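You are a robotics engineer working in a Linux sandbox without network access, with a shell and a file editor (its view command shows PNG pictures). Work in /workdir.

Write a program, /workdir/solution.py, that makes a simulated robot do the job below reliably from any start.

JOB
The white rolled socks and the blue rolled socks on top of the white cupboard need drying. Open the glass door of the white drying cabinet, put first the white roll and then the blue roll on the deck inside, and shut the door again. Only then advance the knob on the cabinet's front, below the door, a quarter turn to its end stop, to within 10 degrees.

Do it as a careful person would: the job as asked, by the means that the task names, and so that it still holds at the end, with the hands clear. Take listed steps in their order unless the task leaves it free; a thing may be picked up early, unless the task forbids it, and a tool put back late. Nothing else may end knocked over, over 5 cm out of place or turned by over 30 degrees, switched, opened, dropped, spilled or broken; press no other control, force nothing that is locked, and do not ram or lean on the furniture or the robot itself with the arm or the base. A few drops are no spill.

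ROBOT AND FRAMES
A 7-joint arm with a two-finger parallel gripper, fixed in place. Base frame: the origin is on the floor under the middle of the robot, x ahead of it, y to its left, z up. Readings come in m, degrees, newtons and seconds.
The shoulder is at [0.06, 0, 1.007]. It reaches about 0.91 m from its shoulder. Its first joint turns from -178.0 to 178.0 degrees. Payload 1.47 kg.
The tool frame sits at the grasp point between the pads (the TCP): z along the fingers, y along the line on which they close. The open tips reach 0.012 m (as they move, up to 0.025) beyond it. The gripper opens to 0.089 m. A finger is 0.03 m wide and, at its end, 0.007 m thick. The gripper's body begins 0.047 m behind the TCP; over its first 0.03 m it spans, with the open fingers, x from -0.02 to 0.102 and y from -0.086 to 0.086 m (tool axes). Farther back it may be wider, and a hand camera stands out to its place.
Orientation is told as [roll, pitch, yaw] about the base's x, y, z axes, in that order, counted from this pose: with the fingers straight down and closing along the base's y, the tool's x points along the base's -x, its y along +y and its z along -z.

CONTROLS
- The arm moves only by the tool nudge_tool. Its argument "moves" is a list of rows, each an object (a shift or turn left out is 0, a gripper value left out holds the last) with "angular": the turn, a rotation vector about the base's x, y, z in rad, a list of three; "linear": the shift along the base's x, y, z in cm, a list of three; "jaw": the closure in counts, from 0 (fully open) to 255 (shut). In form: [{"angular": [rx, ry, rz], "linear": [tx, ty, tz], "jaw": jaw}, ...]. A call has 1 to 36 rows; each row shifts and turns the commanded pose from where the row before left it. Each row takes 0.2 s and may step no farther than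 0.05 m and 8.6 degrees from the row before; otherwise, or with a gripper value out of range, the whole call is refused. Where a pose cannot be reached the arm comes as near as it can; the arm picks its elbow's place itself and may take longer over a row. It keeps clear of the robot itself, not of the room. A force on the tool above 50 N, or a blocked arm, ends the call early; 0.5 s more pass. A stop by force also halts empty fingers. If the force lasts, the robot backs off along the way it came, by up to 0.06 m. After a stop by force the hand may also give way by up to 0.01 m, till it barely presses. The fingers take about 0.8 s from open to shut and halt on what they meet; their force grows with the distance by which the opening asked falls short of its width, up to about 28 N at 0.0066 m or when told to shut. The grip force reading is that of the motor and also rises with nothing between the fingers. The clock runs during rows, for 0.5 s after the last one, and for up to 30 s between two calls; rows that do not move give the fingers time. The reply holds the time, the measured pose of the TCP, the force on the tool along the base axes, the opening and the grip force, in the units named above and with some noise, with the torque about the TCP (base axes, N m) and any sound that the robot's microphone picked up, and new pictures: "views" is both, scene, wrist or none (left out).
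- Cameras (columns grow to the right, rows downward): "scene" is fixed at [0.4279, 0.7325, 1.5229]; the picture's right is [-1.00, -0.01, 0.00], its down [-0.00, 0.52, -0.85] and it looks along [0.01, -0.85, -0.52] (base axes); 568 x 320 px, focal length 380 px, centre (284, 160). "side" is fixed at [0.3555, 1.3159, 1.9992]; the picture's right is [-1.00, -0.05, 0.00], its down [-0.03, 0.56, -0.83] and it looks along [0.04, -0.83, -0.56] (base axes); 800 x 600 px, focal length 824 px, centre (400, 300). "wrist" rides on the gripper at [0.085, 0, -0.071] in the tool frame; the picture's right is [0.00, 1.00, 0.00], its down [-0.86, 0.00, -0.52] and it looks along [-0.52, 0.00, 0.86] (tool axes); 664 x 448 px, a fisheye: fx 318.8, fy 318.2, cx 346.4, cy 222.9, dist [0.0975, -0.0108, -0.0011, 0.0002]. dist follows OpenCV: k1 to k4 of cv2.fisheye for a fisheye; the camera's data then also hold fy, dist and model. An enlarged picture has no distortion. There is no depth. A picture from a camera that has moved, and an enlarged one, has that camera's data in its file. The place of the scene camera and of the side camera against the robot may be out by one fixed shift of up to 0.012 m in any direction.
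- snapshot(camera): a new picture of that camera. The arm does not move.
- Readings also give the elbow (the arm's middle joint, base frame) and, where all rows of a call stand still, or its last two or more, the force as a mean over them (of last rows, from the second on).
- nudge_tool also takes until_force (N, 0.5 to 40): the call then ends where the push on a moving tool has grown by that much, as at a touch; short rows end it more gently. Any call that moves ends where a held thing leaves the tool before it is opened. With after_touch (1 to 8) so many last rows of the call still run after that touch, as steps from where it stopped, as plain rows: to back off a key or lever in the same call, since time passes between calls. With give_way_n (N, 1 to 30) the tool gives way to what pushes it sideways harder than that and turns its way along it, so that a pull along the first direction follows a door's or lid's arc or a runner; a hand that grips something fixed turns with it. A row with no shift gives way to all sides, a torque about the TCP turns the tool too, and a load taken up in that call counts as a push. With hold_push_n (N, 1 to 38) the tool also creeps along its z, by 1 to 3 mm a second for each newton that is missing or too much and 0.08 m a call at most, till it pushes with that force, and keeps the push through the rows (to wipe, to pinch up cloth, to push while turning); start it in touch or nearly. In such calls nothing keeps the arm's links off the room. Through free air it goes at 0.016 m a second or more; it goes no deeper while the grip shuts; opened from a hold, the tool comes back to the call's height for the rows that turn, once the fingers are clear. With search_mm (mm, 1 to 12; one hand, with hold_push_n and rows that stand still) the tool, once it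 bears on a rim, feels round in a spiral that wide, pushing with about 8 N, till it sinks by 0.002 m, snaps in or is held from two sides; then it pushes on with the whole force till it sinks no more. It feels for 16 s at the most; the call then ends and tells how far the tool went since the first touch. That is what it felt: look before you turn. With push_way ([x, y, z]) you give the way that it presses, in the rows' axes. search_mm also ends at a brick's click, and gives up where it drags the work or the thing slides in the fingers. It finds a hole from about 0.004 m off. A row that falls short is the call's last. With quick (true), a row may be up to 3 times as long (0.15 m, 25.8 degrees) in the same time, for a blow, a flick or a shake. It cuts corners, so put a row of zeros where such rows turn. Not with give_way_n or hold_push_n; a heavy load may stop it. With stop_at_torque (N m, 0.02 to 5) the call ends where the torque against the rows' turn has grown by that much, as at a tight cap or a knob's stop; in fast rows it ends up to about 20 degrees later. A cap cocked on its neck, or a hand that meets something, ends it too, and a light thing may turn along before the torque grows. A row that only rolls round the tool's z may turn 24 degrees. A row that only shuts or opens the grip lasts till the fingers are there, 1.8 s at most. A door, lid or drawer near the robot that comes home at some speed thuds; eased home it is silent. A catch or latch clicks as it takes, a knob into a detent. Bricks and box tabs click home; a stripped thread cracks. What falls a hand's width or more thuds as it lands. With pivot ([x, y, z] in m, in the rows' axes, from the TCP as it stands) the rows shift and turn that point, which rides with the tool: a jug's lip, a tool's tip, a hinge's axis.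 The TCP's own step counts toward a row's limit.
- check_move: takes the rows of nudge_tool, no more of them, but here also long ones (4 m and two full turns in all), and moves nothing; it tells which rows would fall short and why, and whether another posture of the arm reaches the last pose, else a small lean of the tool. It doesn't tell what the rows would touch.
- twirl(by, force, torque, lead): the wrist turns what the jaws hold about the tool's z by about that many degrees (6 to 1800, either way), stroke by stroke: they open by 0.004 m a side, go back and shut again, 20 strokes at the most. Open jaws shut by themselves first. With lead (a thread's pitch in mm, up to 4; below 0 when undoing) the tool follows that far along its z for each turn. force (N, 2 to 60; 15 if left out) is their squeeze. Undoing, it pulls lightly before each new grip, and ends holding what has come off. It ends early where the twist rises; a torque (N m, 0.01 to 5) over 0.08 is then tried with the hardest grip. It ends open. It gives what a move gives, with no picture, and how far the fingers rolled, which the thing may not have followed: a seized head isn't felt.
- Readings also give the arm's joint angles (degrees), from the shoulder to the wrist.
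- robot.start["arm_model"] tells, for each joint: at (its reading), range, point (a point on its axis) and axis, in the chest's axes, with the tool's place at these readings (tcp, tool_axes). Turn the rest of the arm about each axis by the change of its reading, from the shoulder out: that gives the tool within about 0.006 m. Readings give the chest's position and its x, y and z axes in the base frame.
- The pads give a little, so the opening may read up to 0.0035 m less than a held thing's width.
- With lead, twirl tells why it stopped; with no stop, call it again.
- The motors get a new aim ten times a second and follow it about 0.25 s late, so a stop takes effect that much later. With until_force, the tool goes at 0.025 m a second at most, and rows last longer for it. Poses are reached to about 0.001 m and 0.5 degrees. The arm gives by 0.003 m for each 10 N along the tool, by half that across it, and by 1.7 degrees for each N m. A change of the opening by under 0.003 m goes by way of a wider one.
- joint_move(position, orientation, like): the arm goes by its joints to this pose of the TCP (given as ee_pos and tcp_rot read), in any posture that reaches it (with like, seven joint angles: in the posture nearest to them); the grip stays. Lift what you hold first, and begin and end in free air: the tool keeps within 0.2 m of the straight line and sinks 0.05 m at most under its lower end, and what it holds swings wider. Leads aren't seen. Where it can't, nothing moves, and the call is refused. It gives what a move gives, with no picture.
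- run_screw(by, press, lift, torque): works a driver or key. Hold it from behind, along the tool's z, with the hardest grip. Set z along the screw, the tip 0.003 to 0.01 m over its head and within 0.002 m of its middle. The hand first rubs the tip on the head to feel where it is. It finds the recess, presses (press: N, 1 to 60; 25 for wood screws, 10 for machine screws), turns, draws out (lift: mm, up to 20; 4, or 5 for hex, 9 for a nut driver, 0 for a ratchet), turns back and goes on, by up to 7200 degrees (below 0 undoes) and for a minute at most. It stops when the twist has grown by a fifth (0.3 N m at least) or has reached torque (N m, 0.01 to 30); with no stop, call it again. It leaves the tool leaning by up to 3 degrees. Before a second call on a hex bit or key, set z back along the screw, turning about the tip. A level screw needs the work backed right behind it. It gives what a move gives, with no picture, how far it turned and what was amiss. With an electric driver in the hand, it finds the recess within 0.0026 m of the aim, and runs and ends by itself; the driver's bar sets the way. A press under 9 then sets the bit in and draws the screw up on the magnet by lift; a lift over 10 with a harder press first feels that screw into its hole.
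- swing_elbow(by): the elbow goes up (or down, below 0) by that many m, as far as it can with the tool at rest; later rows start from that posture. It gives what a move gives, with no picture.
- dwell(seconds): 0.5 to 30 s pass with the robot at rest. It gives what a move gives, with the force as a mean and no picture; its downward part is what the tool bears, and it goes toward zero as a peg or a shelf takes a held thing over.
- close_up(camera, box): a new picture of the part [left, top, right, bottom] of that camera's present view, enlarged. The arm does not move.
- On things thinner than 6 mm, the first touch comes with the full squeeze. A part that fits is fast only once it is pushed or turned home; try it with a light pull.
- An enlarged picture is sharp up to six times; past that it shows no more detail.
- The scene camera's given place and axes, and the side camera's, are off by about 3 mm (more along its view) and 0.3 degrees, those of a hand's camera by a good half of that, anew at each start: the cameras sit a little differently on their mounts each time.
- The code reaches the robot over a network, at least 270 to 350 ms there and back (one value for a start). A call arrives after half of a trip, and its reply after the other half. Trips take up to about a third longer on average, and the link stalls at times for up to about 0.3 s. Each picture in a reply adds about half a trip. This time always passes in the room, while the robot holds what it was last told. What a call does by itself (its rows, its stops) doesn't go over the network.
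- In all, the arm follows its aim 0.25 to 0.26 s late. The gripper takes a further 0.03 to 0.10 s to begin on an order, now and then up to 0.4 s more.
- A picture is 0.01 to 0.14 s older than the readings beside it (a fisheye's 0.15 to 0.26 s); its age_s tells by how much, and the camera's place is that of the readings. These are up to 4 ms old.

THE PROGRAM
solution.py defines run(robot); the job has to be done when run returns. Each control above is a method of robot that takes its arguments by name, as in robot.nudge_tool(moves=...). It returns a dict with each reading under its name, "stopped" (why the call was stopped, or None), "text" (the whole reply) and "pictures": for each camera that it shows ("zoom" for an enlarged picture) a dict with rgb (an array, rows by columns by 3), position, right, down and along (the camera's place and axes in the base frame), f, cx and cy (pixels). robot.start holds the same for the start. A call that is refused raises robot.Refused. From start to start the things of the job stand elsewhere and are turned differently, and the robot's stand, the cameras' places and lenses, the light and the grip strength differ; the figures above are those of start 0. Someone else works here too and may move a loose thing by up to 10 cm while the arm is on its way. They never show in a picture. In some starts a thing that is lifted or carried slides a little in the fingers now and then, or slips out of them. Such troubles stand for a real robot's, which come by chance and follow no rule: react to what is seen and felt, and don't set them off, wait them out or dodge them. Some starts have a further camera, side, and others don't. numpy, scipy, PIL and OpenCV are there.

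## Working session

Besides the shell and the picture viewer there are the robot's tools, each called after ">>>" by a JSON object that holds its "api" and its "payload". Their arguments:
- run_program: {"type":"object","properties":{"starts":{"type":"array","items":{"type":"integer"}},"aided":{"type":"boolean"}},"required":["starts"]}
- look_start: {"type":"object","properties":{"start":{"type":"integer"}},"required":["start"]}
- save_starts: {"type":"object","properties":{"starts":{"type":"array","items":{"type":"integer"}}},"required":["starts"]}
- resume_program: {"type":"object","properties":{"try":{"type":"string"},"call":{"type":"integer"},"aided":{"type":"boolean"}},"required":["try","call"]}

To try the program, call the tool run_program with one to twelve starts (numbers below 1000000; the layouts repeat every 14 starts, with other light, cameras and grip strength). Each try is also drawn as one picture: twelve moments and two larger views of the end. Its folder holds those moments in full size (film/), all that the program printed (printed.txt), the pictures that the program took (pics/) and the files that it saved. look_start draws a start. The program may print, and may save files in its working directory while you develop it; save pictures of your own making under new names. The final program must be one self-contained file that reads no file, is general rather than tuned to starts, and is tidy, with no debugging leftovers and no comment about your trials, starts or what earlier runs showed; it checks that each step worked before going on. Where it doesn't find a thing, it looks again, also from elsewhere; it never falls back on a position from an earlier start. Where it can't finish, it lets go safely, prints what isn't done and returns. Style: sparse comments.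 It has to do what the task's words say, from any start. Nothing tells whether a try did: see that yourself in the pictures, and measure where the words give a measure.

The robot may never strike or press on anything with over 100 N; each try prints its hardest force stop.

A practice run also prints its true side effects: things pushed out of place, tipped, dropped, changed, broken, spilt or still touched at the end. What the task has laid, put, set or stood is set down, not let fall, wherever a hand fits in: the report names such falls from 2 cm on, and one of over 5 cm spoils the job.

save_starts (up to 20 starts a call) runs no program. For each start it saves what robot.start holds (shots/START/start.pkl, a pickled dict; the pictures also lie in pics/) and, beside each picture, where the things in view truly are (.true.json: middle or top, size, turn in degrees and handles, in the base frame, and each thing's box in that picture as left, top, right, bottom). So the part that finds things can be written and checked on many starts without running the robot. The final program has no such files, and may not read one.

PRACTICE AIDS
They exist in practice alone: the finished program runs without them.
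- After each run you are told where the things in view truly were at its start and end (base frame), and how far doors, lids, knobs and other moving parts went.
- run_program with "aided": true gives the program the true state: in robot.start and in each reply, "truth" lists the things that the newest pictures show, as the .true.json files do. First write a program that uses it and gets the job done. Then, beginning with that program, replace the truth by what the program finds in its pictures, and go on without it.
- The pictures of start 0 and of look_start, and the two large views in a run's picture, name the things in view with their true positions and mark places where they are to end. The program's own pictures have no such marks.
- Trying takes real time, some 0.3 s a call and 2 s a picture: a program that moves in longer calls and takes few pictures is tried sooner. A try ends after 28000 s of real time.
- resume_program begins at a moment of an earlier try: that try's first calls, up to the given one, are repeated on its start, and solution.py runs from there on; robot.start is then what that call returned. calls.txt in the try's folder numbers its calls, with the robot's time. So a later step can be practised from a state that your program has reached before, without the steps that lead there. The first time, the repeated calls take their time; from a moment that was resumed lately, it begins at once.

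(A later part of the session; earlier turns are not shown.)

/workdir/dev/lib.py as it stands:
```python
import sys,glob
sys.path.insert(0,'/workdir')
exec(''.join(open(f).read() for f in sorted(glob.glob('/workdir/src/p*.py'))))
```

```bash
cd /workdir; cat src/p6_job.py
```

```text
# ---------------------------------------------------------------- the job

FRONT_LOOK = np.array([0, -.17, .93]), (.3, .42)
LOOKOUTS = [((.07, .2, .83), (.32, .42), (-40, 40), (50, 85)), ((.2, .15, .83), (.3, .5), (-60, 10), (35, 70)),
            ((.1, -.17, .89), (.22, .35), (-35, 20), (15, 40)), ((.08, .42, .83), (.3, .42), (-10, 70), (45, 85)),
            ((.03, .15, .83), (.25, .35), (-90, 0), (55, 88)), ((.18, -.17, 1.13), (.3, .5), (-60, 10), (25, 70))]
LOW_GRIP, STEEP_GRIP, TIP_GRIP = ((18, 40), 24, .021), ((18, 85), 45, .014), ((12, 35), 24, .005)
RELEASE_WIDTH = 0.078


class Job:
    def __init__(self, robot):
        self.robot, self.arm = robot, Arm(robot)
        self.model, self.held = self.arm.model, None

    # -------- looking

    def hand_view(self, picture):
        p, R = self.arm.pose()
        return View(picture, hand_parts(self.model.to_base(p), self.model.axes @ R, self.model.width))

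    def look(self):
        return self.hand_view(self.robot.snapshot(camera='wrist')['pictures']['wrist'])

    def look_closer(self, view, place, radius):
        place, size = self.model.to_base(place), np.array(view.light.shape[::-1])
        half = np.clip(radius * view.pixels_per_m(place), 38, size[1] / 2 - 4)
        middle = np.clip(view.project(place), half, size - half)
        box = [int(x) for x in (*(middle - half), *(middle + half))]
        return self.hand_view(self.robot.close_up(camera='wrist', box=box)['pictures']['zoom'])

    def glances(self):
        """Growing sets of views of the room: the hand rises and turns its camera round."""
        views = [self.hand_view(picture) if camera == 'wrist' else View(picture)
                 for camera, picture in self.robot.start['pictures'].items()]
        yield views
        self.arm.shift(0.08 * UP, until_force=8)
        for roll in rad([75, 0, -75, -140]) * np.copysign(1, self.arm.q[6]):
            goal = np.r_[self.arm.q[:6], roll]
            self.arm.move(*self.model.tool(line(self.arm.q[None], goal[None], 12)[0]), 0.03)
            views.append(self.look())
            yield views

    def find_cabinet(self):
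        for views in self.glances():
            (best, pose), *others = cabinet_guesses(views, self.model.shoulder_in_base)
            rival = max([0] + [value for value, other in others if np.linalg.norm(other - pose) > 0.1])
            if best > max(22, rival + 5):
                break
        self.model.place(pose[:3], pose[3])
        if best < 12 or not self.measure_cabinet():
            raise Stuck('the drying cabinet is not to be seen')

    def measure_cabinet(self):
        """Place the cabinet's frame by near looks at its shut front; False if none fits."""
        guess, good_fit = np.r_[self.model.origin, self.model.yaw], 24
        for azimuth in (-45, 15), (-10, 20), (-45, -20), (-45, 15):
            if self.arm.travel(looking(*FRONT_LOOK, azimuth, (28, 64))) is None:
                continue
            pose, fit = cabinet_pose(self.look(), guess)
            if fit > good_fit and np.linalg.norm(pose - guess) < 0.12:
                self.model.place(pose[:3], pose[3])
                good_fit = fit
            if good_fit > 32:
                break
        return good_fit > 24

    def see_roll(self, colour):
        """Look for a roll from where the hand is, and note its place; False if it doesn't show."""
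        view = self.look()
        places = [p for surface in SURFACES.values() for p in roll_places(view, self.model, colour, surface)[:5]]
        places += [centre for name, (centre, _) in self.model.rolls.items() if name == colour]
        fits = sorted((fit_roll(view, self.model, colour, p) for p in places), key=lambda f: -f[2] * min(f[3], 1))
        for near, _, fit, shown in fits[:3]:
            if fit * shown > 0.2:
                centre, yaw, fit, shown = fit_roll(self.look_closer(view, near, 0.09), self.model, colour, near)
                if fit > 0.72 and shown > 0.5:
                    self.model.rolls[colour] = centre, yaw
                    return True
        return False

    def find_roll(self, colour, from_here=True):
        if from_here and self.see_roll(colour):
            return
        for target, *angles in LOOKOUTS:
            if self.arm.travel(looking(np.array(target), *angles)) is not None and self.see_roll(colour):
                return
        raise Stuck(f'the {colour} roll is not to be seen')

    def has_moved(self, colour):
        before, _ = self.model.rolls[colour]
        self.find_roll(colour)
        return np.linalg.norm(self.model.rolls[colour][0] - before) > 0.015

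    def see_door(self):
        """Note the door's angle if the picture shows another than was thought; False then."""
        angle, fit = door_angle(self.look(), self.model)
        if fit < 16 or abs(max(angle, 0) - self.model.door) < rad(3):
            return True
        self.model.door = max(angle, 0)
        return False

    def see_knob(self):
        return knob_angle(self.look_closer(self.look(), KNOB - [KNOB_DEPTH, 0, 0], 0.035), self.model)

    # -------- the door

    def swing_door(self, goal):
        arm, model, clicks = self.arm, self.model, self.arm.clicks
        for _ in range(8):
            arm.jaws(DOOR_WIDTH)
            end = max(goal, rad(2)) if abs(goal - model.door) < rad(66) else DOOR_HALF_OPEN
            way = arm.travel(swinging(model.door, end)) or arm.travel(swinging(model.door, (model.door + end) / 2))
            if way is None:
                raise Stuck('there is no free way to the handle')
            if not self.see_door():
                continue
            P, R, shut = way.P[0], way.R[0], False
            held = arm.move(P[:DOOR_LEAD + 1], R[:DOOR_LEAD + 1], until_force=8) and 0.005 < arm.jaws(0) < 0.018
            if held:
                arm.guide(P[DOOR_LEAD:-DOOR_LEAD], R[DOOR_LEAD:-DOOR_LEAD])
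                if goal == 0 and self.handle_angle() < rad(4.5):
                    bears = not arm.shift([0.03, 0, 0], 0.001, until_force=5)
                    shut = bears and self.handle_angle() < rad(3.5 if arm.clicks > clicks else 1.5)
                model.door = 0.0 if shut else max(self.handle_angle(), 0)
            arm.jaws(DOOR_WIDTH)
            arm.shift(-0.06 * arm.pose()[1][:, 2])
            if self.see_door() and (abs(model.door - goal) < rad(4) if goal else shut):
                return
            if model.door < rad(3) and (goal or not held):
                self.measure_cabinet()
        raise Stuck('the door does not follow the hand')

    def handle_angle(self):
        p, R = self.arm.pose()
        bar = p + 0.007 * R[:, 2]
        return wrap(np.arctan2(HANDLE[1], HANDLE[0]) - np.arctan2(bar[1], bar[0]))

    # -------- the rolls

    def pick(self, colour, grip):
        """Take a roll up; False if the arm has no such grip on it where it lies."""
        arm, model = self.arm, self.model
        for _ in range(6):
            arm.jaws(OPEN)
            centre, yaw = model.rolls[colour]
            way = arm.travel(grasping(model, centre, yaw, *grip), model.without(colour))
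            if way is None:
                return False
            if not self.see_roll(colour):
                self.find_roll(colour, from_here=False)
                continue

            seen, seen_yaw = model.rolls[colour]
            turned = wrap(seen_yaw - yaw, np.pi)
            P, R = seen + (way.P[0] - centre) @ turn(UP, turned).T, turn(UP, turned) @ way.R[0, 0]
            if (np.linalg.norm(seen - centre) > 0.012 or abs(turned) > rad(8)
                    or not arm.can_do(Ways(P[None], R[None], way.cost), model.without(colour))):
                continue
            if arm.move(P[:GRASP_LEAD + 1], R, until_force=4) and self.between_fingers(colour):
                if 0.03 < arm.jaws(0) < 0.068:
                    model.load = carried(*arm.pose(), seen, way.facts['along'][0] + turned)
                    self.held = colour
                    del model.rolls[colour]
                    arm.move(P[GRASP_LEAD + 1:], R)
                    return True
                arm.jaws(OPEN)
            arm.move(P[0], R)
            self.find_roll(colour)
        raise Stuck(f'the {colour} roll escapes the fingers')

    def between_fingers(self, colour):
        centre, _ = self.model.rolls[colour]
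        seen, _, fit, _ = fit_roll(self.look(), self.model, colour, centre)
        return fit > 0.4 and np.linalg.norm(seen - centre) < 0.012

    def set_down(self, setting):
        """Carry the held roll to a place and lower it till it bears; False if it is still held."""
        arm, model = self.arm, self.model
        for _ in range(4):
            way = arm.travel(setting(model.load), model.but(width=RELEASE_WIDTH))
            if way is None:
                return False
            P, R = way.P[0], way.R[0, 0]
            if arm.move(P, R, until_force=5) and not arm.shift(-0.03 * UP, 0.003, until_force=3):
                model.load = None
                arm.jaws(RELEASE_WIDTH)
                arm.move(P[-2::-1], R)
                model.rolls[self.held] = way.facts['centre'][0], way.facts['along'][0]
                return True

            # It touched too soon or not at all, so it hangs otherwise than was thought.
            p, _ = arm.pose()
            nearest = np.linalg.norm(P - p, axis=1).argmin()
            arm.move(P[nearest::-1] + 0.003 * UP, R)
            model.load = model.load[0] + (0.015 if p[2] < P[-1, 2] - 0.025 else -0.012) * R[2], model.load[1]
        return False

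    def park(self):
        if not self.set_down(lambda load: parking(self.model, load)):
            raise Stuck(f'there is no free place for the {self.held} roll')

    def stroke(self, colour, kind):
        """Move a roll with the shut finger tips; False if the arm has no such stroke."""
        arm = self.arm
        arm.jaws(0)
        rest = self.model.without(colour)
        way = arm.travel(kind(rest, *self.model.rolls[colour]), rest)
        if way is None:
            return False
        P, R = way.P[0], way.R[0, 0]
        if arm.move(P[:STROKE_LEAD], R, until_force=4):
            arm.move(P[STROKE_LEAD], R, 0.003, until_force=2)
            P = P[STROKE_LEAD + 1:-1] * [1, 1, 0] + arm.pose()[0] * UP
            if kind is rolling:
                arm.move(P, R, 0.002, hold_push_n=6, push_way=[0, 0, -1])
            else:
                arm.move(P, R, 0.005, until_force=10)
        arm.shift(0.06 * UP - 0.02 * R[:, 2])
        arm.jaws(OPEN)
        return True

    def bring_nearer(self, colour):
        """Move a roll that is hard to take; False if the hand gets no hold on it at all."""
        try:
            if not (self.pick(colour, STEEP_GRIP) or self.stroke(colour, raking)
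                    or self.stroke(colour, rolling) or self.pick(colour, TIP_GRIP)):
                return False
            if self.model.load is not None:
                self.park()
        except Slipped:
            self.arm.jaws(OPEN)
        self.find_roll(colour)
        return True

    def can_take(self, colour, grip, door):
        model = self.model.but(door=door, width=OPEN)
        return possible(model.without(colour), grasping(model, *model.rolls[colour], *grip), model)

    def can_move(self, colour, door):
        model = self.model.but(door=door, width=0)
        rest = model.without(colour)
        return (any(self.can_take(colour, grip, door) for grip in (STEEP_GRIP, TIP_GRIP))
                or any(possible(rest, kind(rest, *model.rolls[colour]), model) for kind in (raking, rolling)))

    def make_ready(self, colour):
        """See to it that the roll lies where it can be taken once the door is wide open."""
        for _ in range(7):
            if self.can_take(colour, LOW_GRIP, DOOR_OPEN) or not self.bring_nearer(colour):
                return

    def prepare(self):
        self.find_roll('white', from_here=False)
        self.find_roll('blue')
        self.make_ready('white')
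        self.make_ready('blue')

    def on_deck(self, colour):
        centre, yaw = self.model.rolls[colour]
        front = centre[0] - ROLL_HALF * abs(np.cos(yaw)) - ROLL_RADIUS * abs(np.sin(yaw))
        return abs(centre[2] - DECK - ROLL_RADIUS) < 0.02 and front > 0.027

    def stow(self, colour):
        for _ in range(10):
            if self.on_deck(colour):
                return
            try:
                if self.pick(colour, LOW_GRIP):
                    if not self.set_down(lambda load: stowing(load, colour == 'white')):
                        self.park()
                    self.find_roll(colour)
                elif not (self.bring_nearer(colour) or self.has_moved(colour)):
                    if not self.can_move(colour, DOOR_HALF_OPEN):
                        raise Stuck(f'the {colour} roll is out of reach')
                    self.swing_door(DOOR_HALF_OPEN)
                    self.make_ready(colour)
                    self.swing_door(DOOR_OPEN)
            except Slipped:
                self.arm.jaws(OPEN)
                self.find_roll(colour)
        if not self.on_deck(colour):
            raise Stuck(f'the {colour} roll does not get onto the deck')

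    def shut_door(self):
        if self.see_roll('white'):
            self.stow('white')
        self.swing_door(0)

    # -------- the knob

    def turn_knob(self):
        arm, angle = self.arm, 0.0
        for _ in range(5):
            arm.jaws(KNOB_OPENING)
            way = arm.travel(turning(rad(96) - angle), self.model.but(knob_in_the_way=False))
            if way is None:
                raise Stuck('there is no free way to the knob')

            # The knob is shallow, so the finger tips first feel for the panel behind it.
            P, R = way.P[0, KNOB_LEAD:-KNOB_LEAD], way.R[0, KNOB_LEAD:-KNOB_LEAD]
            if arm.move(P[0] - [0.01, 0, 0], R[0], until_force=4):
                arm.move(P[0] + [0.009, 0, 0], R[0], 0.0012, until_force=2.5)
            deeper = arm.pose()[0][0] - P[0, 0] - 0.004
            if deeper > -0.011:
                P = P + [deeper, 0, 0]
                if arm.move(P[0], R[0]) and 0.024 < arm.jaws(0) < 0.034:
                    arm.guide(P, R, stop_at_torque=0.4)
            arm.jaws(KNOB_OPENING)
            arm.shift([-0.06, 0, 0.006])
            seen = self.see_knob()
            if seen is None and arm.travel(looking(KNOB, (.18, .26), (-30, 10), (15, 40))):
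                seen = self.see_knob()
            if seen is None:
                raise Stuck('the mark on the knob is not to be seen')
            if seen > rad(85):
                return
            angle = max(seen, 0)
        raise Stuck('the knob does not follow the fingers')

    def withdraw(self):
        if self.model.load is not None:
            self.park()
        elif self.model.width < KNOB_OPENING - 0.005:
            self.arm.jaws(KNOB_OPENING)
        self.arm.travel(resting(self.model), tries=5)


def run(robot):
    warnings.simplefilter('ignore', RuntimeWarning)
    job = Job(robot)
    steps = [('find the cabinet', job.find_cabinet), ('find the rolls', job.prepare),
             ('open the door', lambda: job.swing_door(DOOR_OPEN)),
             ('put the white roll on the deck', lambda: job.stow('white')),
             ('put the blue roll on the deck', lambda: job.stow('blue')),
             ('shut the door', job.shut_door), ('turn the knob', job.turn_knob)]
    for i, (_, step) in enumerate(steps):
        try:
            step()
        except (Stuck, robot.Refused) as reason:
            print(f'Stopped: {reason}. Not done:', '; '.join(name for name, _ in steps[i:]) + '.')
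            break
    else:
        print('Both rolls are on the deck, the door is shut and the knob is at its end stop.')
    try:
        job.withdraw()
    except (Stuck, Slipped, robot.Refused) as reason:
        print('The hand could not draw back:', reason)
```

```bash
cd /workdir; cat src/p3_steps.py src/p4_robot.py
```

```text
# ---------------------------------------------------------------- the ways to do each step

def looking(target, distance, azimuth, down):
    """Poses from which the hand camera sees the target above the finger tips."""
    def step(dice):
        around, over, away = dice(-1, 1), dice(-1, 1), dice(*distance)
        sight_azimuth = rad(np.mean(azimuth) + around * np.ptp(azimuth) / 2)
        sight_down = rad(np.mean(down) + over * np.ptp(down) / 2)
        R = aim(sight_azimuth, sight_down - rad(20))
        camera = target - away[:, None] * aim(sight_azimuth, sight_down)[..., 2]
        cost = 0.004 * (around ** 2 + over ** 2) + 0.03 * away
        return Ways((camera - apply(R, [.085, 0, -.071]))[:, None], R, cost)
    return step


def resting(model):
    """Poses high up and well inside the arm's reach."""
    def step(dice):
        around = dice.degrees(-60, 60)
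        p = model.shoulder + dice(.3, .55)[:, None] * heading(around) + dice(.18, .4)[:, None] * UP
        return Ways(p[:, None], aim(around + dice.degrees(-30, 30), dice.degrees(20, 90)), dice(0, .005))
    return step


DOOR_WIDTH, DOOR_LEAD = 0.042, 4


def swinging(start, end):
    """Take the handle, swing it from one angle to the other and draw back.

    The hand rolls round the upright bar as it goes, so that the arm need not follow the door's turn.
    """
    swing = np.linspace(0, 1, int(abs(end - start) / rad(5)) + 2)
    swing = np.r_[[0] * DOOR_LEAD, swing, [1] * DOOR_LEAD]
    back = np.zeros(len(swing))
    back[:DOOR_LEAD] = back[:-DOOR_LEAD - 1:-1] = np.linspace(1, 0, DOOR_LEAD + 1)[:-1]
    angles = start + (end - start) * swing

    def step(dice):
        inner = dice.degrees(-40, 15)
        outer = np.minimum(inner + dice(-.1, .7) * abs(end - start), rad(40))
        lean = inner[:, None] + (outer - inner)[:, None] * (swing if end > start else 1 - swing)
        camera_under = (dice() < 0.5) & (min(start, end) > rad(30))
        steep = dice()
        down = rad(np.where(camera_under, 35 + 37 * steep, 5 + 50 * steep))
        R = aim(lean - angles, down[:, None], np.pi * camera_under[:, None])
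        high = np.interp(down, rad([30, 60, 80]), [0, .028, .036])
        P = (apply(turn(UP, -angles), HANDLE) + high[:, None, None] * UP
             - R[..., 2] * (0.007 + 0.06 * back)[:, None])
        return Ways(P, R, 0.003 * abs(outer - inner) + 0.002 * down, angles)
    return step


GRASP_LEAD = 5


def surface_gap(points, centre, yaw):
    """Distance of points from a lying roll, which is wider than it is high."""
    along, across, up = np.moveaxis(abs((points - centre) @ turn(UP, yaw)), -1, 0)
    out = np.hypot(np.maximum(across - ROLL_HALF_WIDTH + ROLL_RADIUS, 0), up)
    return np.hypot(np.maximum(along - ROLL_HALF, 0), np.maximum(out - ROLL_RADIUS, 0))


def grasping(model, centre, yaw, pitch, liked, least_hold):
    """Grips across the roll, with the hand pitched along its axis: come in, grip, lift."""
    hand = hand_balls(model.width)
    stations = centre + np.linspace(-ROLL_HALF, ROLL_HALF, 35)[:, None] * heading(yaw)
    spare = least_hold / 5 * (np.linalg.norm(centre - model.shoulder) > REACH)

    def step(dice):
        along = yaw + np.pi * (dice() > 0.5)
        skew, cant, down = dice.degrees(-25, 25), dice.degrees(-28, 28), dice.degrees(*pitch)
        short, high = dice(-.005, .056 - least_hold), dice(.002, .016)
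        R = turn(heading(along), cant) @ aim(along + skew, down)
        p = centre - short[:, None] * heading(along) + high[:, None] * UP

        # The roll's axis has to run through the pads for a good stretch, and the open hand must miss it.
        in_tool = (stations - p[:, None]) @ R
        on_pad = (abs(in_tool[..., 0]) < .012) & (abs(in_tool[..., 2]) < tip_reach(2 * ROLL_RADIUS) - .003)
        hold = on_pad.mean(1) * 2 * ROLL_HALF
        p += R[..., 1] * ((in_tool[..., 1] * on_pad).sum(1) / np.maximum(on_pad.sum(1), 1))[:, None]
        way = unit(R[..., 2] - (dice() * (down < rad(60)))[:, None] * UP)
        inward = line(p - 0.11 * way, p, GRASP_LEAD + 1)
        balls = inward[:, -3:, None] + (hand[:, :3] @ R.swapaxes(1, 2))[:, None]
        miss = (surface_gap(balls, centre, yaw) - hand[:, 3]).min((1, 2))
        palm = surface_gap(p - .047 * R[..., 2], centre, yaw)
        reach = np.linalg.norm(p - model.shoulder, axis=1)
        slant = abs(R[..., 1] @ heading(yaw))
        good = (hold - 0.02 * slant > least_hold) & (slant < .45) & (miss > spare) & (palm > .005) & (reach < REACH)

        home = 0.4 * np.clip(reach - 0.8, 0, 0.1)[:, None] * unit((model.shoulder - p) * [1, 1, 0])
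        P = np.concatenate([inward, line(p, p + 0.06 * UP + home, 4)], 1)
        cost = (0.05 * skew ** 2 + 0.08 * cant ** 2 + 0.5 * np.maximum(.03 - hold, 0)
                + 0.15 * abs(short - 0.012) + 0.8 * np.maximum(.006 - miss, 0)
                + 0.04 * abs(down - rad(liked)))
        return Ways(P, R, np.where(good, cost, np.inf), along=along)
    return step


def carried(p, R, centre, along):
    """A gripped roll's centre and axis in the tool frame; the pads square it up only a little."""
    centre, axis = (centre - p) @ R, heading(along) @ R
    return centre * [1, .7, 1] + 0.005 * axis, unit(axis * [1, .8, 1])


STROKE_LEAD, STROKE = 4, np.linspace(0, 1, 5)


def stroking(model, tips, R, stroke, end, cost):
    """Ways for the shut finger tips to come down, make a stroke that leaves a roll at end, and rise."""
    p = tips - tip_reach(0) * R[..., 2]
    stroke = p[:, None] + stroke
    lead = line(p + 0.11 * UP - 0.06 * unit(R[..., 2] * [1, 1, 0]), p + 0.04 * UP, STROKE_LEAD)
    P = np.concatenate([lead, p[:, None], stroke, stroke[:, -1:] + 0.06 * UP], 1)
    near = CLUTTER + CABINET + [roll_block(*r) for r in model.rolls.values()]
    good = (np.linalg.norm(p - model.shoulder, axis=1) < REACH) & (end[:, 0] > 0.02) & (gap_to(end, near) > 0.03)
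    return Ways(P, R, np.where(good, cost + 0.1 * np.linalg.norm(end[:, :2] - EASY_PLACE, axis=1), np.inf))


def raking(model, centre, yaw):
    """Hook behind a roll that lies crosswise and draw it in."""
    outward = unit((centre - model.shoulder) * [1, 1, 0])
    across = heading(yaw + np.pi / 2) * np.copysign(1, heading(yaw + np.pi / 2) @ outward)

    def step(dice):
        axis = heading(yaw + np.pi * (dice() < 0.5))
        along, behind, sideways = dice(-.035, .01), dice(.026, .042), dice(0, 1.2)
        R = aim(np.arctan2(outward[1], outward[0]) + dice.degrees(-35, 35), dice.degrees(15, 70))
        tips = centre + along[:, None] * axis + np.outer(behind, across) + 0.02 * UP
        pull = -0.06 * unit(outward + np.outer(sideways, across))
        cost = 0.2 * abs(along + 0.015) + 0.004 * abs(sideways - 0.7) - behind - 0.02 * axis @ outward
        cost[(across @ outward < 0.4) | (axis @ outward < -0.15)] = np.inf
        return stroking(model, tips, R, pull[:, None] * STROKE[:, None], centre + pull, cost)
    return step


def rolling(model, centre, yaw):
    """Press on a roll, on or behind its top, and roll it nearer or clear of what it lies against."""
    outward = centre - model.shoulder

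    def step(dice):
        way = heading(yaw + np.pi * (0.5 + (dice() < 0.5)))
        along, behind = dice(-.03, .03), dice(0, .035)[:, None]
        R = aim(np.arctan2(outward[1], outward[0]) + dice.degrees(-45, 45), dice.degrees(15, 70),
                dice.degrees(-40, 40))
        tips = centre + np.outer(along, heading(yaw)) - behind * way + (0.035 - 0.3 * behind) * UP
        stroke = ((0.04 + 2 * behind) * way)[:, None] * STROKE[:, None] - np.outer(0.02 * STROKE ** 4, UP)
        end = centre + (0.02 + 2 * behind) * way
        cost = 0.4 * abs(along) - behind[:, 0]
        cost[np.linalg.norm(end - model.shoulder, axis=1) > max(np.linalg.norm(outward) - 0.006, 0.86)] = np.inf
        return stroking(model, tips, R, stroke, end, cost)
    return step


def setting_poses(load, places, along, tilt, cant):
    """Tool poses that hold a roll just over places on a surface, with its far end tilted down."""
    centre, axis = load
    normal = unit(np.cross(axis, [0, -1, 0]))
    held = np.stack([axis, np.cross(normal, axis), normal], 1)
    R = turn(UP, along) @ turn([0, 1, 0], tilt) @ turn([1, 0, 0], cant) @ held.T
    rise = ROLL_RADIUS * np.cos(tilt) + 0.048 * abs(np.sin(tilt)) + 0.008
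    return places + rise[:, None] * UP - apply(R, centre), R


DECK_LEAD = 8


def stowing(load, first):
    """Carry a roll in through the doorway and lower it to just over the deck."""
    def step(dice):
        places = np.c_[dice(.085, .15), dice(-.26, -.185) if first else dice(-.27, -.08), np.full(dice.n, DECK)]
        along, tilt, cant = dice.degrees(-45, 20), dice.degrees(-15, 12), dice.degrees(-12, 12)
        p, R = setting_poses(load, places, along, tilt, cant)
        over = p + 0.012 * UP
        outside = over - heading(along * dice()) * (places[:, :1] + 0.03)
        P = np.concatenate([outside[:, None], line(outside, over, DECK_LEAD - 1), p[:, None]], 1)
        P[..., 2] += dice(0, .04)[:, None] * np.linspace(1, 0, DECK_LEAD + 1) ** 2
        cost = (0.15 * tilt ** 2 + 0.15 * cant ** 2 + 0.005 * along ** 2 + 0.1 * abs(places[:, 0] - 0.105)
                + 0.15 * abs(places[:, 1] + (0.24 if first else 0.14)))
        return Ways(P, R, cost, centre=places + ROLL_RADIUS * UP, along=along)
    return step


def parking(model, load):
    """Lower a roll to just over a free place on the cupboard, where it is easy to take again."""
    def step(dice):
        places = np.c_[dice(.025, .12), dice(.1, .36), np.full(dice.n, TOP)]
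        along, tilt, cant = dice.degrees(-25, 25), dice.degrees(-15, 15), dice.degrees(-12, 12)
        p, R = setting_poses(load, places, along, tilt, cant)
        away = 0.05 * UP - dice(.02, .08)[:, None] * R[..., 2]
        cost = (0.15 * tilt ** 2 + 0.15 * cant ** 2 + 0.05 * along ** 2
                + 0.1 * np.linalg.norm(places[:, :2] - EASY_PLACE, axis=1))
        for other, _ in model.rolls.values():
            cost += 0.3 * np.maximum(0.13 - abs(places[:, 1] - other[1]), 0) * (other[2] < DECK)
        return Ways(line(p + 1.2 * away, p, 6), R, cost, centre=places + ROLL_RADIUS * UP, along=along)
    return step


KNOB_LEAD, KNOB_OPENING = 4, 0.040


def turning(sweep):
    """Take the knob between the finger tips, a little over its middle, and turn about its axis."""
    rows = int(sweep / rad(7)) + 2
    turned = np.r_[np.zeros(KNOB_LEAD), np.linspace(0, sweep, rows), np.full(KNOB_LEAD, sweep)]
    back = np.zeros(len(turned))
    back[:KNOB_LEAD] = back[:-KNOB_LEAD - 1:-1] = np.linspace(1, 0, KNOB_LEAD + 1)[:-1]

    def step(dice):
        down, lean, offset = dice.degrees(4, 24), dice.degrees(-8, 2), dice(.003, .008)
        R = aim(lean, down)
        corner = tip_reach(KNOB_WIDTH) * R[:, 0, 2] + 0.015 * abs(R[:, 0, 0]) + 0.022 * abs(R[:, 0, 1])
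        p = np.c_[-0.0035 - corner, np.zeros(dice.n), offset]
        p[:, 1:] += R[:, 1:, 2] / R[:, :1, 2] * (p[:, :1] + 0.011)
        spin = turn([1, 0, 0], (dice.degrees(-10, 10) - sweep / 2)[:, None] + turned)
        P = KNOB + apply(spin, p[:, None]) + back[:, None] * [-0.06, 0, 0.006]
        return Ways(P, spin @ R[:, None], 0.012 * down + 0.03 * abs(lean) + 0.2 * offset)
    return step


# ---------------------------------------------------------------- moving the real arm

class Arm:
    """The real arm, moved by poses in the cabinet's frame."""

    def __init__(self, robot):
        self.robot = robot
        start = robot.start
        self.model = Model(np.add(start['chest position'], start['arm_model']['point'][0]))
        self.clicks = 0
        self.note(start)

    def note(self, reply):
        self.reply, self.q = reply, rad(reply['joint angles'])
        self.clicks += 'click' in (reply.get('heard') or '')
        self.model.width = min(reply['gripper_width'], OPEN)
        if self.model.load is not None and self.model.width < 0.02:
            self.model.load = None
            raise Slipped
        return reply

    def pose(self):
        R = Rotation.from_euler('xyz', self.reply['tcp_rot'], degrees=True).as_matrix() * [-1, 1, -1]
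        return self.model.from_base(self.reply['ee_pos']), self.model.axes.T @ R

    def force(self):
        return np.asarray(self.reply['force']) @ self.model.axes

    def rows(self, P, R, pace, start=None):
        """The rows through the poses, and for each the pose that it heads for."""
        rows, goals = [], []
        here, axes = start or self.pose()
        for k, (p, r, most) in enumerate(zip(P, R, np.broadcast_to(pace, len(P)))):
            shift = self.model.axes @ (p - here)
            spin = self.model.axes @ Rotation.from_matrix(r @ axes.T).as_rotvec()
            n = int(max(np.linalg.norm(shift), np.linalg.norm(spin) / 4) / most) + 1
            rows += [{'linear': (100 * shift / n).tolist(), 'angular': (spin / n).tolist()}] * n
            goals += [k] * n
            here, axes = p, r
        return rows, goals

    def move(self, P, R, pace=0.02, start=None, **how):
        """Go through the poses; False if the arm was stopped on the way."""
        P = np.reshape(P, (-1, 3))
        rows, _ = self.rows(P, np.broadcast_to(R, P.shape + (3,)), pace, start)
        for i in range(0, len(rows), 36):
            if self.note(self.robot.nudge_tool(moves=rows[i:i + 36], **how))['stopped']:
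                if self.model.load is not None:
                    self.note(self.robot.dwell(seconds=0.8))
                return False
        return True

    def shift(self, by, pace=0.02, **how):
        p, R = self.pose()
        return self.move(p + by, R, pace, **how)

    def guide(self, P, R, **how):
        """Lead a hinged thing along the poses, giving way to where it pushes the hand."""
        P = P.copy()
        for i in range(0, len(P) - 1, 3):
            push = np.linalg.norm(self.force())
            P[i + 1:] += 0.00015 * max(push - 4, 0) * unit(self.force())
            if push > 35 or not self.move(P[i + 1:i + 4], R[i + 1:i + 4], 0.012, (P[i], R[i]), **how):
                return False
        return True

    def jaws(self, width):
        """Ask for an opening, and tell the one that comes about."""
        jaw = int(round(np.interp(width, [0, .0189, .0539, .072, OPEN], [255, 200, 100, 50, 0])))
        return self.note(self.robot.nudge_tool(moves=[{'jaw': jaw}]))['gripper_width']

    def follow(self, P, R):
        """Go along a route piece by piece while the rest of it stays free, slowly where it is tight."""
        while len(P):
            _, fault, path = rate_route(self.model, self.q, P[None], R[None])
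            if fault[0] > 0.003:
                return False
            pace = np.clip(0.006 + 0.8 * ndimage.minimum_filter1d(self.model.clearance(path[0]), 3), 0.012, 0.03)
            _, goals = self.rows(P, R, pace)
            n = max(goals[20], 1) if len(goals) > 24 else len(P)
            if not self.move(P[:n], R[:n], pace[:n]):
                return False
            P, R = P[n:], R[n:]
        return True

    def can_do(self, way, during):
        return rate(during, way, self.q[None])[1][0] < 0.002

    def travel(self, step, during=None, tries=16):
        """Go to where the step can begin; the way to do it from there, or None."""
        during, no_way, no_route = during or self.model, 0, 0
        for _ in range(tries):
            choices = search(during, step, self.model)
            if not len(choices[0]):
                no_way += 1
                if no_way == 3:
                    break
                continue
            found = plan(self.model, self.q, step, during, choices)
            if found is None:
                no_route += 1
                if no_route % 3 == 0:
                    self.travel(resting(self.model), tries=2)
            elif self.follow(*found[:2]) and self.can_do(found[2], during):
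                return found[2]
        return None
```

```bash
cd /workdir; cat src/p5_sight.py; cp -r src src_033
```

```text
# ---------------------------------------------------------------- pictures

def blur(image, sigma):
    return cv2.GaussianBlur(image, (0, 0), sigma)


class View:
    """A picture and its camera, in the base frame."""

    def __init__(self, picture, hand=None):
        self.rgb = np.asarray(picture['rgb'], np.float32)
        self.light = np.log(self.rgb.mean(2) + 12)
        self.position = np.asarray(picture['position'], np.float32)
        self.axes = np.array([picture['right'], picture['down'], picture['along']], np.float32)
        self.centre = np.array([picture['cx'], picture['cy']], np.float32) - 0.5
        self.focus = np.array([picture['f'], picture.get('fy', picture['f'])], np.float32)
        self.fisheye = np.float32([*picture['dist'][::-1], 1]) if picture.get('model') == 'fisheye' else None
        clear = np.ones(self.light.shape, np.uint8)
        if self.fisheye is not None:
            rows, columns = np.indices(clear.shape)
            clear[np.hypot(columns - self.centre[0], rows - self.centre[1]) > 1.13 * self.focus[0]] = 0
        for part in hand if hand is not None else ():
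            cv2.fillConvexPoly(clear, self.outline(part).round().astype(np.int32), 0)
        self.clear = clear > 0

    def project(self, points):
        d = (np.asarray(points, np.float32) - self.position) @ self.axes.T
        if self.fisheye is None:
            scale = 1 / np.maximum(d[..., 2], 0.005)
        else:
            off = np.hypot(d[..., 0], d[..., 1]) + 1e-9
            angle = np.minimum(np.arctan2(off, d[..., 2]), 1.6)
            scale = angle * np.polyval(self.fisheye, angle * angle) / off
        return self.centre + self.focus * d[..., :2] * scale[..., None]

    def outline(self, points):
        return cv2.convexHull(self.project(points))[:, 0]

    def sample(self, image, points, outside=0.0):
        """Values of an image at a two-dimensional array of points."""
        return cv2.remap(image, self.project(points), None, cv2.INTER_LINEAR, borderValue=outside)

    def pixels_per_m(self, point):
        return self.focus[0] / np.linalg.norm(point - self.position)


def hand_parts(p, R, width):
    """Convex pieces that cover what the hand camera sees of the hand."""
    pad, tip = width / 2, tip_reach(width)
    parts = [list(itertools.product((-.02, .022), (-.06, .06), (-.056, -.08)))]
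    for s in (-1, 1):
        finger = list(itertools.product((-.018, .018), (s * (pad - .003), s * (pad + .012)), (tip + .003, tip - .05)))
        knuckle = list(itertools.product((-.02, .02), (s * pad, s * (pad + .024)), (tip - .038, tip - .07)))
        root = list(itertools.product((-.02, .02), (s * .015, s * .075), (-.05, -.08)))
        parts += [finger, knuckle + root]
    return [p + np.array(part) @ R.T for part in parts]


def edges(*rows):
    """Points on edges, the way to their dark side and the way that their face looks."""
    marks = [(p, dark, face) for a, b, n, dark, face in rows for p in np.linspace(a, b, n)]
    return np.array(marks, np.float32).swapaxes(0, 1)


FRONT, SIDE, DOWN, LEFT, RIGHT, IN = (-1, 0, 0), (0, 1, 0), (0, 0, -1), (0, 1, 0), (0, -1, 0), (1, 0, 0)
CABINET_EDGES = edges(
    ((0, -.025, .8645), (0, -.26, .8645), 8, DOWN, FRONT), ((0, -.025, .815), (0, -.2, .815), 6, UP, FRONT),
    ((0, -.03, .92), (0, -.03, 1.05), 4, RIGHT, FRONT), ((.005, -.287, .92), (.005, -.287, 1.05), 4, LEFT, FRONT),
    ((0, -.06, 1.073), (0, -.26, 1.073), 4, DOWN, FRONT), ((.012, -.06, .889), (.012, -.26, .889), 4, UP, FRONT),
    ((.12, 0, 1.067), (.275, 0, 1.067), 5, DOWN, SIDE), ((.12, 0, 1.004), (.275, 0, 1.004), 5, UP, SIDE),
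    ((.098, 0, 1.02), (.098, 0, 1.05), 3, IN, SIDE), ((.297, 0, 1.02), (.297, 0, 1.05), 3, FRONT, SIDE),
    ((-.044, .05, TOP), (-.044, .6, TOP), 7, FRONT, UP), ((.416, .05, TOP), (.416, .25, TOP), 3, IN, UP),
    ((.376, 0, .9), (.376, 0, 1.08), 3, IN, SIDE), ((.376, -.03, 1.102), (.376, -.31, 1.102), 3, IN, UP),
    ((.04, -.34, 1.102), (.34, -.34, 1.102), 3, RIGHT, UP))
PANEL_EDGES = edges(
    ((0, -.012, .8645), (0, -.33, .8645), 40, DOWN, FRONT), ((0, -.012, .815), (0, -.2, .815), 20, UP, FRONT),
    ((0, -.2835, .82), (0, -.2835, .854), 14, LEFT, FRONT), ((0, -.3275, .82), (0, -.3275, .854), 14, RIGHT, FRONT),
    ((0, -.288, .859), (0, -.323, .859), 8, UP, FRONT), ((0, -.03, .91), (0, -.03, 1.06), 24, RIGHT, FRONT))
DOOR_EDGES = edges(
    ((.003, -.03, .9), (.003, -.03, 1.06), 12, RIGHT, FRONT),
    ((.003, -.288, .9), (.003, -.288, 1.06), 24, LEFT, FRONT),
    ((.003, -.04, 1.073), (.003, -.28, 1.073), 24, DOWN, FRONT),
    ((.012, -.04, .889), (.012, -.28, .889), 24, UP, FRONT))


def edge_score(view, marks, poses, span, most=0.6):
    """How well edges match the picture at poses (x, y, z, yaw) of their frame; with no poses, that function."""
    image = np.where(view.clear, blur(view.light, 0.7), np.float32(np.nan))
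    points, dark, face = marks

    def score(poses):
        poses = np.asarray(poses, np.float32)
        axes = turn(UP, -poses[:, 3]).astype(np.float32)
        at, across = points @ axes + poses[:, None, :3], np.float32(span) * dark @ axes
        contrast = view.sample(image, at - across, np.nan) - view.sample(image, at + across, np.nan)
        facing = ((face @ axes) * unit(view.position - at)).sum(-1)
        return (np.clip(np.nan_to_num(contrast), -most, most) * np.clip(5 * facing, 0, 1)).sum(1)
    if poses is None:
        return score
    return np.concatenate([score(poses[i:i + 8000]) for i in range(0, len(poses), 8000)])


def climb(score, start, steps, rounds=12):
    """Improve a guess by trying all steps round it, with smaller ones where none helps."""
    moves = np.array(list(itertools.product(*[(0, -s, s) if s else (0,) for s in steps])))
    best = np.array(start, float)
    for _ in range(rounds):
        values = score(best + moves)
        best = best + moves[values.argmax()]
        if not values.argmax():
            moves = moves / 2
    return best, values.max()


def cabinet_guesses(views, shoulder):
    """Poses of the cabinet's frame that fit the pictures, the best first, with their scores."""
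    ahead, left, yaw = np.mgrid[.24:.96:.02, -.7:.3:.02, -np.pi:np.pi:rad(5)].reshape(3, -1)
    poses = np.c_[shoulder[:2] + ahead[:, None] * heading(yaw)[:, :2] + left[:, None] * heading(yaw + np.pi / 2)[:, :2],
                  np.zeros(len(yaw)), yaw]
    scores = sum(edge_score(v, CABINET_EDGES, poses, 0.02) for v in views)
    guesses = []
    for _ in range(12):
        pose = poses[scores.argmax()]
        scores[(np.linalg.norm(poses - pose, axis=1) < 0.1)] = -99
        for span in (0.016, 0.009):
            fits = [edge_score(v, CABINET_EDGES, None, span) for v in views]
            pose, value = climb(lambda p: sum(f(p) for f in fits), pose, (span / 2, span / 2, 0, 2 * span))
        guesses.append((value, pose))
    return sorted(guesses, key=lambda g: -g[0])


def cabinet_pose(view, guess):
    """The pose of the cabinet's frame from a near view of its front, and how well it fits."""
    for marks, spans, most in (CABINET_EDGES, (.02, .01), 0.6), (PANEL_EDGES, (.005, .0025, .0012), 1.0):
        for span in spans:
            guess, fit = climb(edge_score(view, marks, None, span, most), guess, (span / 2, span / 2, 0, 2 * span), 20)
    return guess, fit


def likeness(view, colour, place):
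    """For each pixel, from -1 to 1, how much it looks like the roll; 0 where nothing is seen."""
    mm = view.pixels_per_m(place) / 1000
    smooth = blur(view.rgb, max(0.4 * mm, 0.6)) + 10
    tint = smooth / smooth.mean(2, keepdims=True)
    blueness = (tint[..., 2] - tint[..., 0]) / (tint[..., 2] + tint[..., 0])
    if colour == 'blue':
        neutral = np.clip(np.percentile(blueness[view.clear], 30), -0.15, 0.08)
        return np.clip((blueness - neutral - 0.2) / 0.1, -1, 1) * view.clear

    # White knit differs from white paint by its fine pattern, which runs two ways at once.
    fine = max(0.45 * mm, 0.6)
    detail = blur(view.light, fine) - blur(view.light, 2.2 * fine)
    gx, gy = (cv2.Sobel(detail, -1, *way) * fine / 8 for way in ((1, 0), (0, 1)))
    xx, xy, yy = (blur(product, max(1.2 * mm, 1.5)) for product in (gx * gx, gx * gy, gy * gy))
    knit = np.sqrt(np.maximum((xx + yy) / 2 - np.hypot((xx - yy) / 2, xy), 1e-10))
    level = max(2.6 * np.percentile(knit[view.clear], 30), min(0.0013 * mm, 0.004))
    plain = np.linalg.norm(tint - np.median(tint[view.clear], 0), axis=2) < 0.2
    bright = view.light > np.median(view.light[view.clear]) - 1.3
    like = np.where(plain & bright, np.clip(2 * np.log(knit / level), -1, 1), -1)
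    return like.astype(np.float32) * view.clear


def roll_places(view, model, colour, surface):
    """Places on a surface where something like the roll shows, the likeliest first."""
    z, (x0, x1), (y0, y1) = surface
    grid = np.mgrid[x0 - .06:x1 + .06:.004, y0 - .06:y1 + .06:.004]
    grid = np.dstack([*grid, np.full(grid[0].shape, z + ROLL_RADIUS)])
    ahead = view.position + 0.35 * view.axes[2]
    flat = np.maximum(view.sample(likeness(view, colour, ahead), model.to_base(grid)), 0)
    score = blur(flat, 4) - blur(flat, 12)
    peaks = (score == ndimage.maximum_filter(score, 17)) & (score > 0.08)
    peaks &= ((grid[..., :2] > (x0, y0)) & (grid[..., :2] < (x1, y1))).all(-1)
    places = grid[peaks][np.argsort(-score[peaks])]
    sight_lines = line(places, model.from_base(view.position), 40)
    return places[(gap_to(places, CLUTTER) > 0.01) & (gap_to(sight_lines, CABINET) > 0).all(1)]


ROLL_SHAPE = np.array([(x * ROLL_HALF, k * .028 * np.cos(a), k * .028 * np.sin(a) - .0015)
                       for x, k in ((-1, .85), (-.9, 1), (.9, 1), (1, .85))
                       for a in np.arange(16) * np.pi / 8])


def fit_roll(view, model, colour, near):
    """The lying roll whose outline fits best: centre, yaw, how well it fits and how much of it shows."""
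    shrink = 3
    like, clear = (cv2.resize(np.float32(image), None, None, 1 / shrink, 1 / shrink, cv2.INTER_AREA)
                   for image in (likeness(view, colour, model.to_base(near)), view.clear))

    def outline(pose, size=1.0):
        points = size * ROLL_SHAPE @ turn(UP, pose[2]).T + (*pose[:2], near[2])
        return (view.outline(model.to_base(points)) + 0.5) / shrink - 0.5

    def inside(polygon):
        mask = np.zeros(like.shape, np.uint8)
        return cv2.fillConvexPoly(mask, np.int32(16 * polygon), 1, shift=4) > 0

    def score(poses):
        return np.array([like[inside(outline(pose))].sum() for pose in poses])

    starts = [climb(score, (*near[:2], yaw), (.012, .012, .3), 5) for yaw in np.arange(4) * np.pi / 4]
    pose, _ = climb(score, max(starts, key=lambda s: s[1])[0], (.004, .004, .12))
    body = inside(outline(pose))
    ring = inside(outline(pose, 1.5)) & ~inside(outline(pose, 1.15))
    share = [(like[part] > 0).sum() / (clear[part].sum() + 1) for part in (body, ring)]
    shown = clear[body].sum() / (cv2.contourArea(outline(pose)) + 1)
    return np.r_[pose[:2], near[2]], wrap(pose[2], np.pi), share[0] - share[1], shown


def door_angle(view, model):
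    """The door's angle at which its window's edges fit best, and how well."""
    angles = rad(np.arange(-3, 113, 0.25))
    poses = np.c_[np.tile(model.origin, (len(angles), 1)), model.yaw - angles]
    scores = sum(edge_score(view, DOOR_EDGES, poses, span, 0.3) for span in (0.003, 0.006))
    return angles[scores.argmax()], scores.max()


def knob_angle(view, model):
    """How far the red mark on the knob's face has turned from OFF; None if it doesn't show."""
    left, up = np.mgrid[-.018:.018:.0003, -.018:.018:.0003]
    face = KNOB + np.dstack([np.full(left.shape, -KNOB_DEPTH), left, up])
    colour = blur(view.sample(view.rgb, model.to_base(face)), 1) + 8
    redness = np.log(colour[..., 0] / colour[..., 1:].mean(2))
    redness = (redness - np.median(redness[np.hypot(left, up) < .011])) * (np.hypot(left, up) < .017)
    if redness.max() < 0.25:
        return None
    parts, _ = ndimage.label(redness > 0.5 * redness.max())
    mark = parts == parts.flat[redness.argmax()]
    spread, ways = np.linalg.eigh(np.cov(left[mark], up[mark]))
    if not spread[1] > max(4 * spread[0], 0.0012 ** 2):
        return None
    return wrap(np.arctan2(ways[1, 1], ways[0, 1]) - np.pi / 4, np.pi) + np.pi / 4
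```

```bash
cd /workdir; cat dev/mc2.py; sed -n 1,60p dev/fake.py; cat dev/log.py; cat dev/watchdog.py
```

```text
from static1 import *
import sys,multiprocessing as mp
def verdict(m,c,y):
    m=m.but(rolls={**m.rolls,'a':(c,y)})
    def take(grip,door):
        k=m.but(door=door); return possible(k.without('a'),grasping(k,c,y,*grip),k)
    if take(LOW_GRIP,DOOR_OPEN): return 'low'
    if take(STEEP_GRIP,0.): return 'steep'
    k=m.but(width=0); rest=k.without('a')
    if possible(rest,raking(rest,c,y),k): return 'hook'
    if possible(rest,rolling(rest,c,y),k): return 'roll'
    return 'tip' if take(TIP_GRIP,0.) else '-'
def one(a):
    d,th=a; s,m,_=layout(6); v=.17
    c=np.array([m.shoulder[0]+np.sqrt(d*d-.177**2-(v-m.shoulder[1])**2),v,.83]); out=unit((c-m.shoulder)*[1,1,0]); y=np.arctan2(out[1],out[0])+rad(th)
    return verdict(m,c,y)
def lay(i):
    s,m,rolls=layout(i)
    return i,[verdict(m.but(rolls={'o':rolls[1-k]}),*rolls[k]) for k in (0,1)]
if __name__=='__main__':
    D=[.89,.905,.92,.93,.94,.95,.96]; T=[-70,-45,-20,0,15,30,45,60,75,88]
    with mp.Pool(2) as p: R=p.map(one,[(d,t) for d in D for t in T],1); L=p.map(lay,range(14),1)
    print('     ',*[f'{t:6d}' for t in T])
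    for i,d in enumerate(D): print(f'{d:.3f}',*[f'{r:>6s}' for r in R[i*len(T):(i+1)*len(T)]])
    print(L)
from static1 import *
import sys,multiprocessing as mp,collections,io,contextlib,traceback
import lib; G=vars(lib)
class Fake:
    class Refused(Exception): pass
    def __init__(s,w,q,g):
        s.w,s.q,s.g=w,q,g; s.width=OPEN; s.grip=None; s.t=0; s.knob=0; s.least=9; s.carry=[]; s.cur=[]; s.rows=0; s.where=''
        s.start=dict(s.reply(),**{'chest position':[0,0,1.007],'arm_model':{'point':[[.06,0,0]]}})
    def reply(s,stopped=None,heard=None):
        p,R=s.w.tool(s.q); Rb=s.w.axes@R*[-1,1,-1]
        return {'joint angles':np.degrees(s.q),'gripper_width':s.width,'ee_pos':s.w.to_base(p),'tcp_rot':Rotation.from_matrix(Rb).as_euler('xyz',degrees=True),'force':[0,0,0],'stopped':stopped,'heard':heard,'time':s.t}
    def dwell(s,seconds): return s.reply()
    def nudge_tool(s,moves,until_force=None,stop_at_torque=None,**kw):
        w=s.w; p,R=w.tool(s.q); s.t+=1
        if 'jaw' in moves[0]:
            want=np.interp(moves[0]['jaw'],[0,50,100,200,255],[OPEN,.072,.0539,.0189,0])
            if want>s.width:
                if s.grip in w.rolls or s.grip in('white','blue'):
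                    c,a=s.held; c=p+R@c; a=R@a; c[2]=(DECK if c[1]<0 else TOP)+ROLL_RADIUS; w.rolls[s.grip]=c,np.arctan2(a[1],a[0]); s.carry.append(np.array(s.cur)); s.cur=[]
                s.grip=None; s.width=want
            else:
                s.width=want
                if want<.01:
                    if np.linalg.norm((apply(turn(UP,-w.door),HANDLE)-p)[:2])<.02: s.grip,s.width='door',.01
                    elif np.linalg.norm(KNOB-p)<.045: s.grip,s.width='knob',.029
                    for k,(c,y) in list(w.rolls.items()):
                        if np.linalg.norm(c-p)<.06 and not s.grip and s.near==k: s.grip,s.width,s.held=k,.046,((c-p)@R,heading(y)@R); del w.rolls[k]
            w.width=s.width; return s.reply()
        for row in moves:
            s.t+=.2; s.rows+=1
            p=p+np.array(row['linear'])/100@w.axes; R=Rotation.from_rotvec(np.array(row['angular'])@w.axes).as_matrix()@R
            Q,miss=w.solve(s.q[None]+s.g.normal(0,rad(.25),7)*np.linalg.norm(row['linear'])/2,p[None],R[None],5); s.q=Q[0]
            if miss[0]>.01: return s.reply('short')
            if s.grip=='door':
                bar=p+.007*R[:,2]; a=wrap(np.arctan2(HANDLE[1],HANDLE[0])-np.arctan2(bar[1],bar[0])); w.door=max(a,0)
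                if a<0: return s.reply('force','click')
            elif s.grip=='knob': s.knob=rad(90)
            elif s.grip:
                c=p+R@s.held[0]; s.cur.append(c)
                if until_force and row['linear'][2]<0 and c[2]<(DECK if c[1]<0 else TOP)+ROLL_RADIUS: return s.reply('force')
            elif until_force==2.5 and p[0]>-.03: return s.reply('force')
            if not until_force and s.grip not in('door','knob'):
                c=w.but(rolls={k:v for k,v in w.rolls.items() if np.linalg.norm(v[0]-p)>.13},knob_in_the_way=False,load=s.held if s.grip else None).clearance(s.q[None])[0]
                if c<s.least and np.linalg.norm(KNOB-p)>.1: s.least=c; s.where=f'{p}'
        return s.reply()
class FJob(Job):
    def find_cabinet(s):
        s.model.place(s.robot.w.origin,s.robot.w.yaw)
        if not s.measure_cabinet(): raise Stuck('no look')
    def look(s): return None
    def see_roll(s,colour):
        s.robot.near=colour
        c,y=s.robot.w.rolls[colour]; p,R=s.arm.pose(); cam=p+R@[.085,0,-.071]; d=unit(c-cam)@R
        if d@[-.52,0,.86]<.68 or np.linalg.norm(c-cam)>.6 or gap_to(line(c[None],cam,40),CABINET).min()<=0: return False
        s.model.rolls[colour]=c+s.robot.g.normal(0,.001,3)*[1,1,0],wrap(y,np.pi); return True
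    def see_door(s): s.model.door=s.robot.w.door; return True
    def see_knob(s): return s.robot.knob
    def between_fingers(s,c): return True
    def stroke(s,colour,kind):
        s.robot.near=None; f=s.arm.travel; got=[]


import time,pickle,traceback
_run=run
def run(robot):
    wd=watchdog(2400); t0=time.time(); np.set_printoptions(precision=3,suppress=True,linewidth=200)
    CALLS=[]; logf=open('log.txt','w'); S={'truth':None,'depth':0,'job':None,'n':0}
    def log(*a): print('  '*S['depth']+' '.join(str(x) for x in a),file=logf,flush=True)
    def short(x):
        if isinstance(x,Ways): return 'way'
        if isinstance(x,View): return 'view'
        if callable(x): return getattr(x,'__qualname__','f').split('.')[0]
        if isinstance(x,Model): return 'm'
        if isinstance(x,(tuple,list)): return '('+' '.join(short(y) for y in x)+')'
        if isinstance(x,(float,np.floating)): return f'{x:.3f}'
        if isinstance(x,np.ndarray) and x.size>7: return 'arr'
        return str(x)
    class Proxy:
        start=robot.start; Refused=robot.Refused
        def __getattr__(self,name):
            def call(**k):
                r=getattr(robot,name)(**k); S['n']+=1; j=S['job']
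                CALLS.append((name,k,{a:b for a,b in r.items() if a not in('pictures','text')},j and dict(vars(j.model),rolls=dict(j.model.rolls))))
                if name=='snapshot' and 'truth' in r and j:
                    m=j.model; out=[]; p,R=j.arm.pose()
                    for t in r['truth']:
                        if t['name']=='rolled socks':
                            c=m.from_base(t['centre']); out.append(f"roll {c} {np.degrees(wrap(rad(t['yaw'])-m.yaw,np.pi)):.0f}"+(f" TOOL {(c-p)@R} axis {heading(rad(t['yaw'])-m.yaw)@R}" if m.load is not None and np.linalg.norm(c-p)<.08 else ''))
                        elif 'now' in t: out.append(f"{t['name'].split()[-1]} {t['now']}")
                    log('#',S['n'],'truth',' | '.join(out))
                if name in('nudge_tool','dwell'):
                    F=np.linalg.norm(r['force']); snd=[l for l in r['text'].split('\n') if 'ound' in l or 'thud' in l]
                    if r['stopped'] or F>12 or snd: log('#',S['n'],'t',r['time'],'F',round(F,1),'w',r['gripper_width'],r['stopped'],snd)
                return r
            return call
    def trace(cls,name,enter=True):
        f=getattr(cls,name)
        def g(self,*a,**k):
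            if cls is Job: S['job']=self
            if enter: log(name,*map(short,a),'@',S['n']); S['depth']+=1
            try: r=f(self,*a,**k)
            except Exception as e: log('!!',name,repr(e)); raise
            finally: S['depth']-=enter
            m=self.model; extra=''
            if name in('see_roll',) and r: extra=short(m.rolls[a[0]][0])+f' {np.degrees(m.rolls[a[0]][1]):.0f}'
            if name=='pick' and r: extra='load '+short(m.load); self.look()
            if name=='travel' and r is not None:
                extra='q '+str(np.degrees(self.q).round().astype(int))
                if m.load is not None: S['job'].look()
            if name=='guide': extra=f'F {self.force()}'
            if name=='find_cabinet' and 'truth' in robot.start:
                d=[t for t in robot.start['truth'] if t['name']=='shoe dryer door']
                if d: extra='hinge err '+short(m.from_base([*d[0]['pivot'][:2],0]))+f' yaw {np.degrees(m.yaw):.2f}'
            if r is not None or extra or name=='travel': log('->',name,*([] if enter else map(short,a)),'=',short(r),extra)
            return r
        setattr(cls,name,g)
    for n in 'find_cabinet find_roll swing_door pick set_down park bring_nearer prepare stow turn_knob withdraw stroke make_ready measure_cabinet shut_door'.split():
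        if hasattr(Job,n): trace(Job,n)
    for n in 'see_roll see_door see_knob between_fingers can_take can_move'.split():
        if hasattr(Job,n): trace(Job,n,False)
    for n in 'travel guide jaws'.split(): trace(Arm,n,False)
    G=globals()
    def ftrace(name,show):
        f=G[name]
        def g(*a,**k):
            r=f(*a,**k); s=show(a,r)
            if s: log('.',name,s)
            return r
        G[name]=g
    ftrace('door_angle',lambda a,r:f'{np.degrees(r[0]):.1f} {r[1]:.1f}')
    ftrace('cabinet_pose',lambda a,r:short(r))
    ftrace('cabinet_guesses',lambda a,r:short(r[:3]))
    ftrace('carried',lambda a,r:'raw '+short((a[2]-a[0])@a[1])+short(heading(a[3])@a[1]))
    ftrace('plan',lambda a,r:'NO ROUTE' if r is None else '')
    ftrace('search',lambda a,r:'NO WAY' if not len(r[0]) else '')
    ftrace('fit_roll',lambda a,r:short(r) if a[0].fisheye is None or sys._getframe(2).f_code.co_name=='between_fingers' else '')
    f0=Arm.follow
    def follow(self,P,R):
        r=f0(self,P,R)
        if not r: log('. follow broke off')
        return r
    Arm.follow=follow
    try: _run(Proxy())
    except Exception: print(traceback.format_exc()[-900:])
    pickle.dump(CALLS,open('calls.pkl','wb')); log('real',round(time.time()-t0),'robot',S['job'].arm.reply['time']); wd.cancel()
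import threading, os, sys, time
def watchdog(seconds):
    def bite():
        import traceback
        for f in sys._current_frames().values(): print(''.join(traceback.format_stack(f)[-4:]))
        print('WATCHDOG',flush=True); os._exit(3)
    t=threading.Timer(seconds,bite); t.daemon=True; t.start(); return t
```

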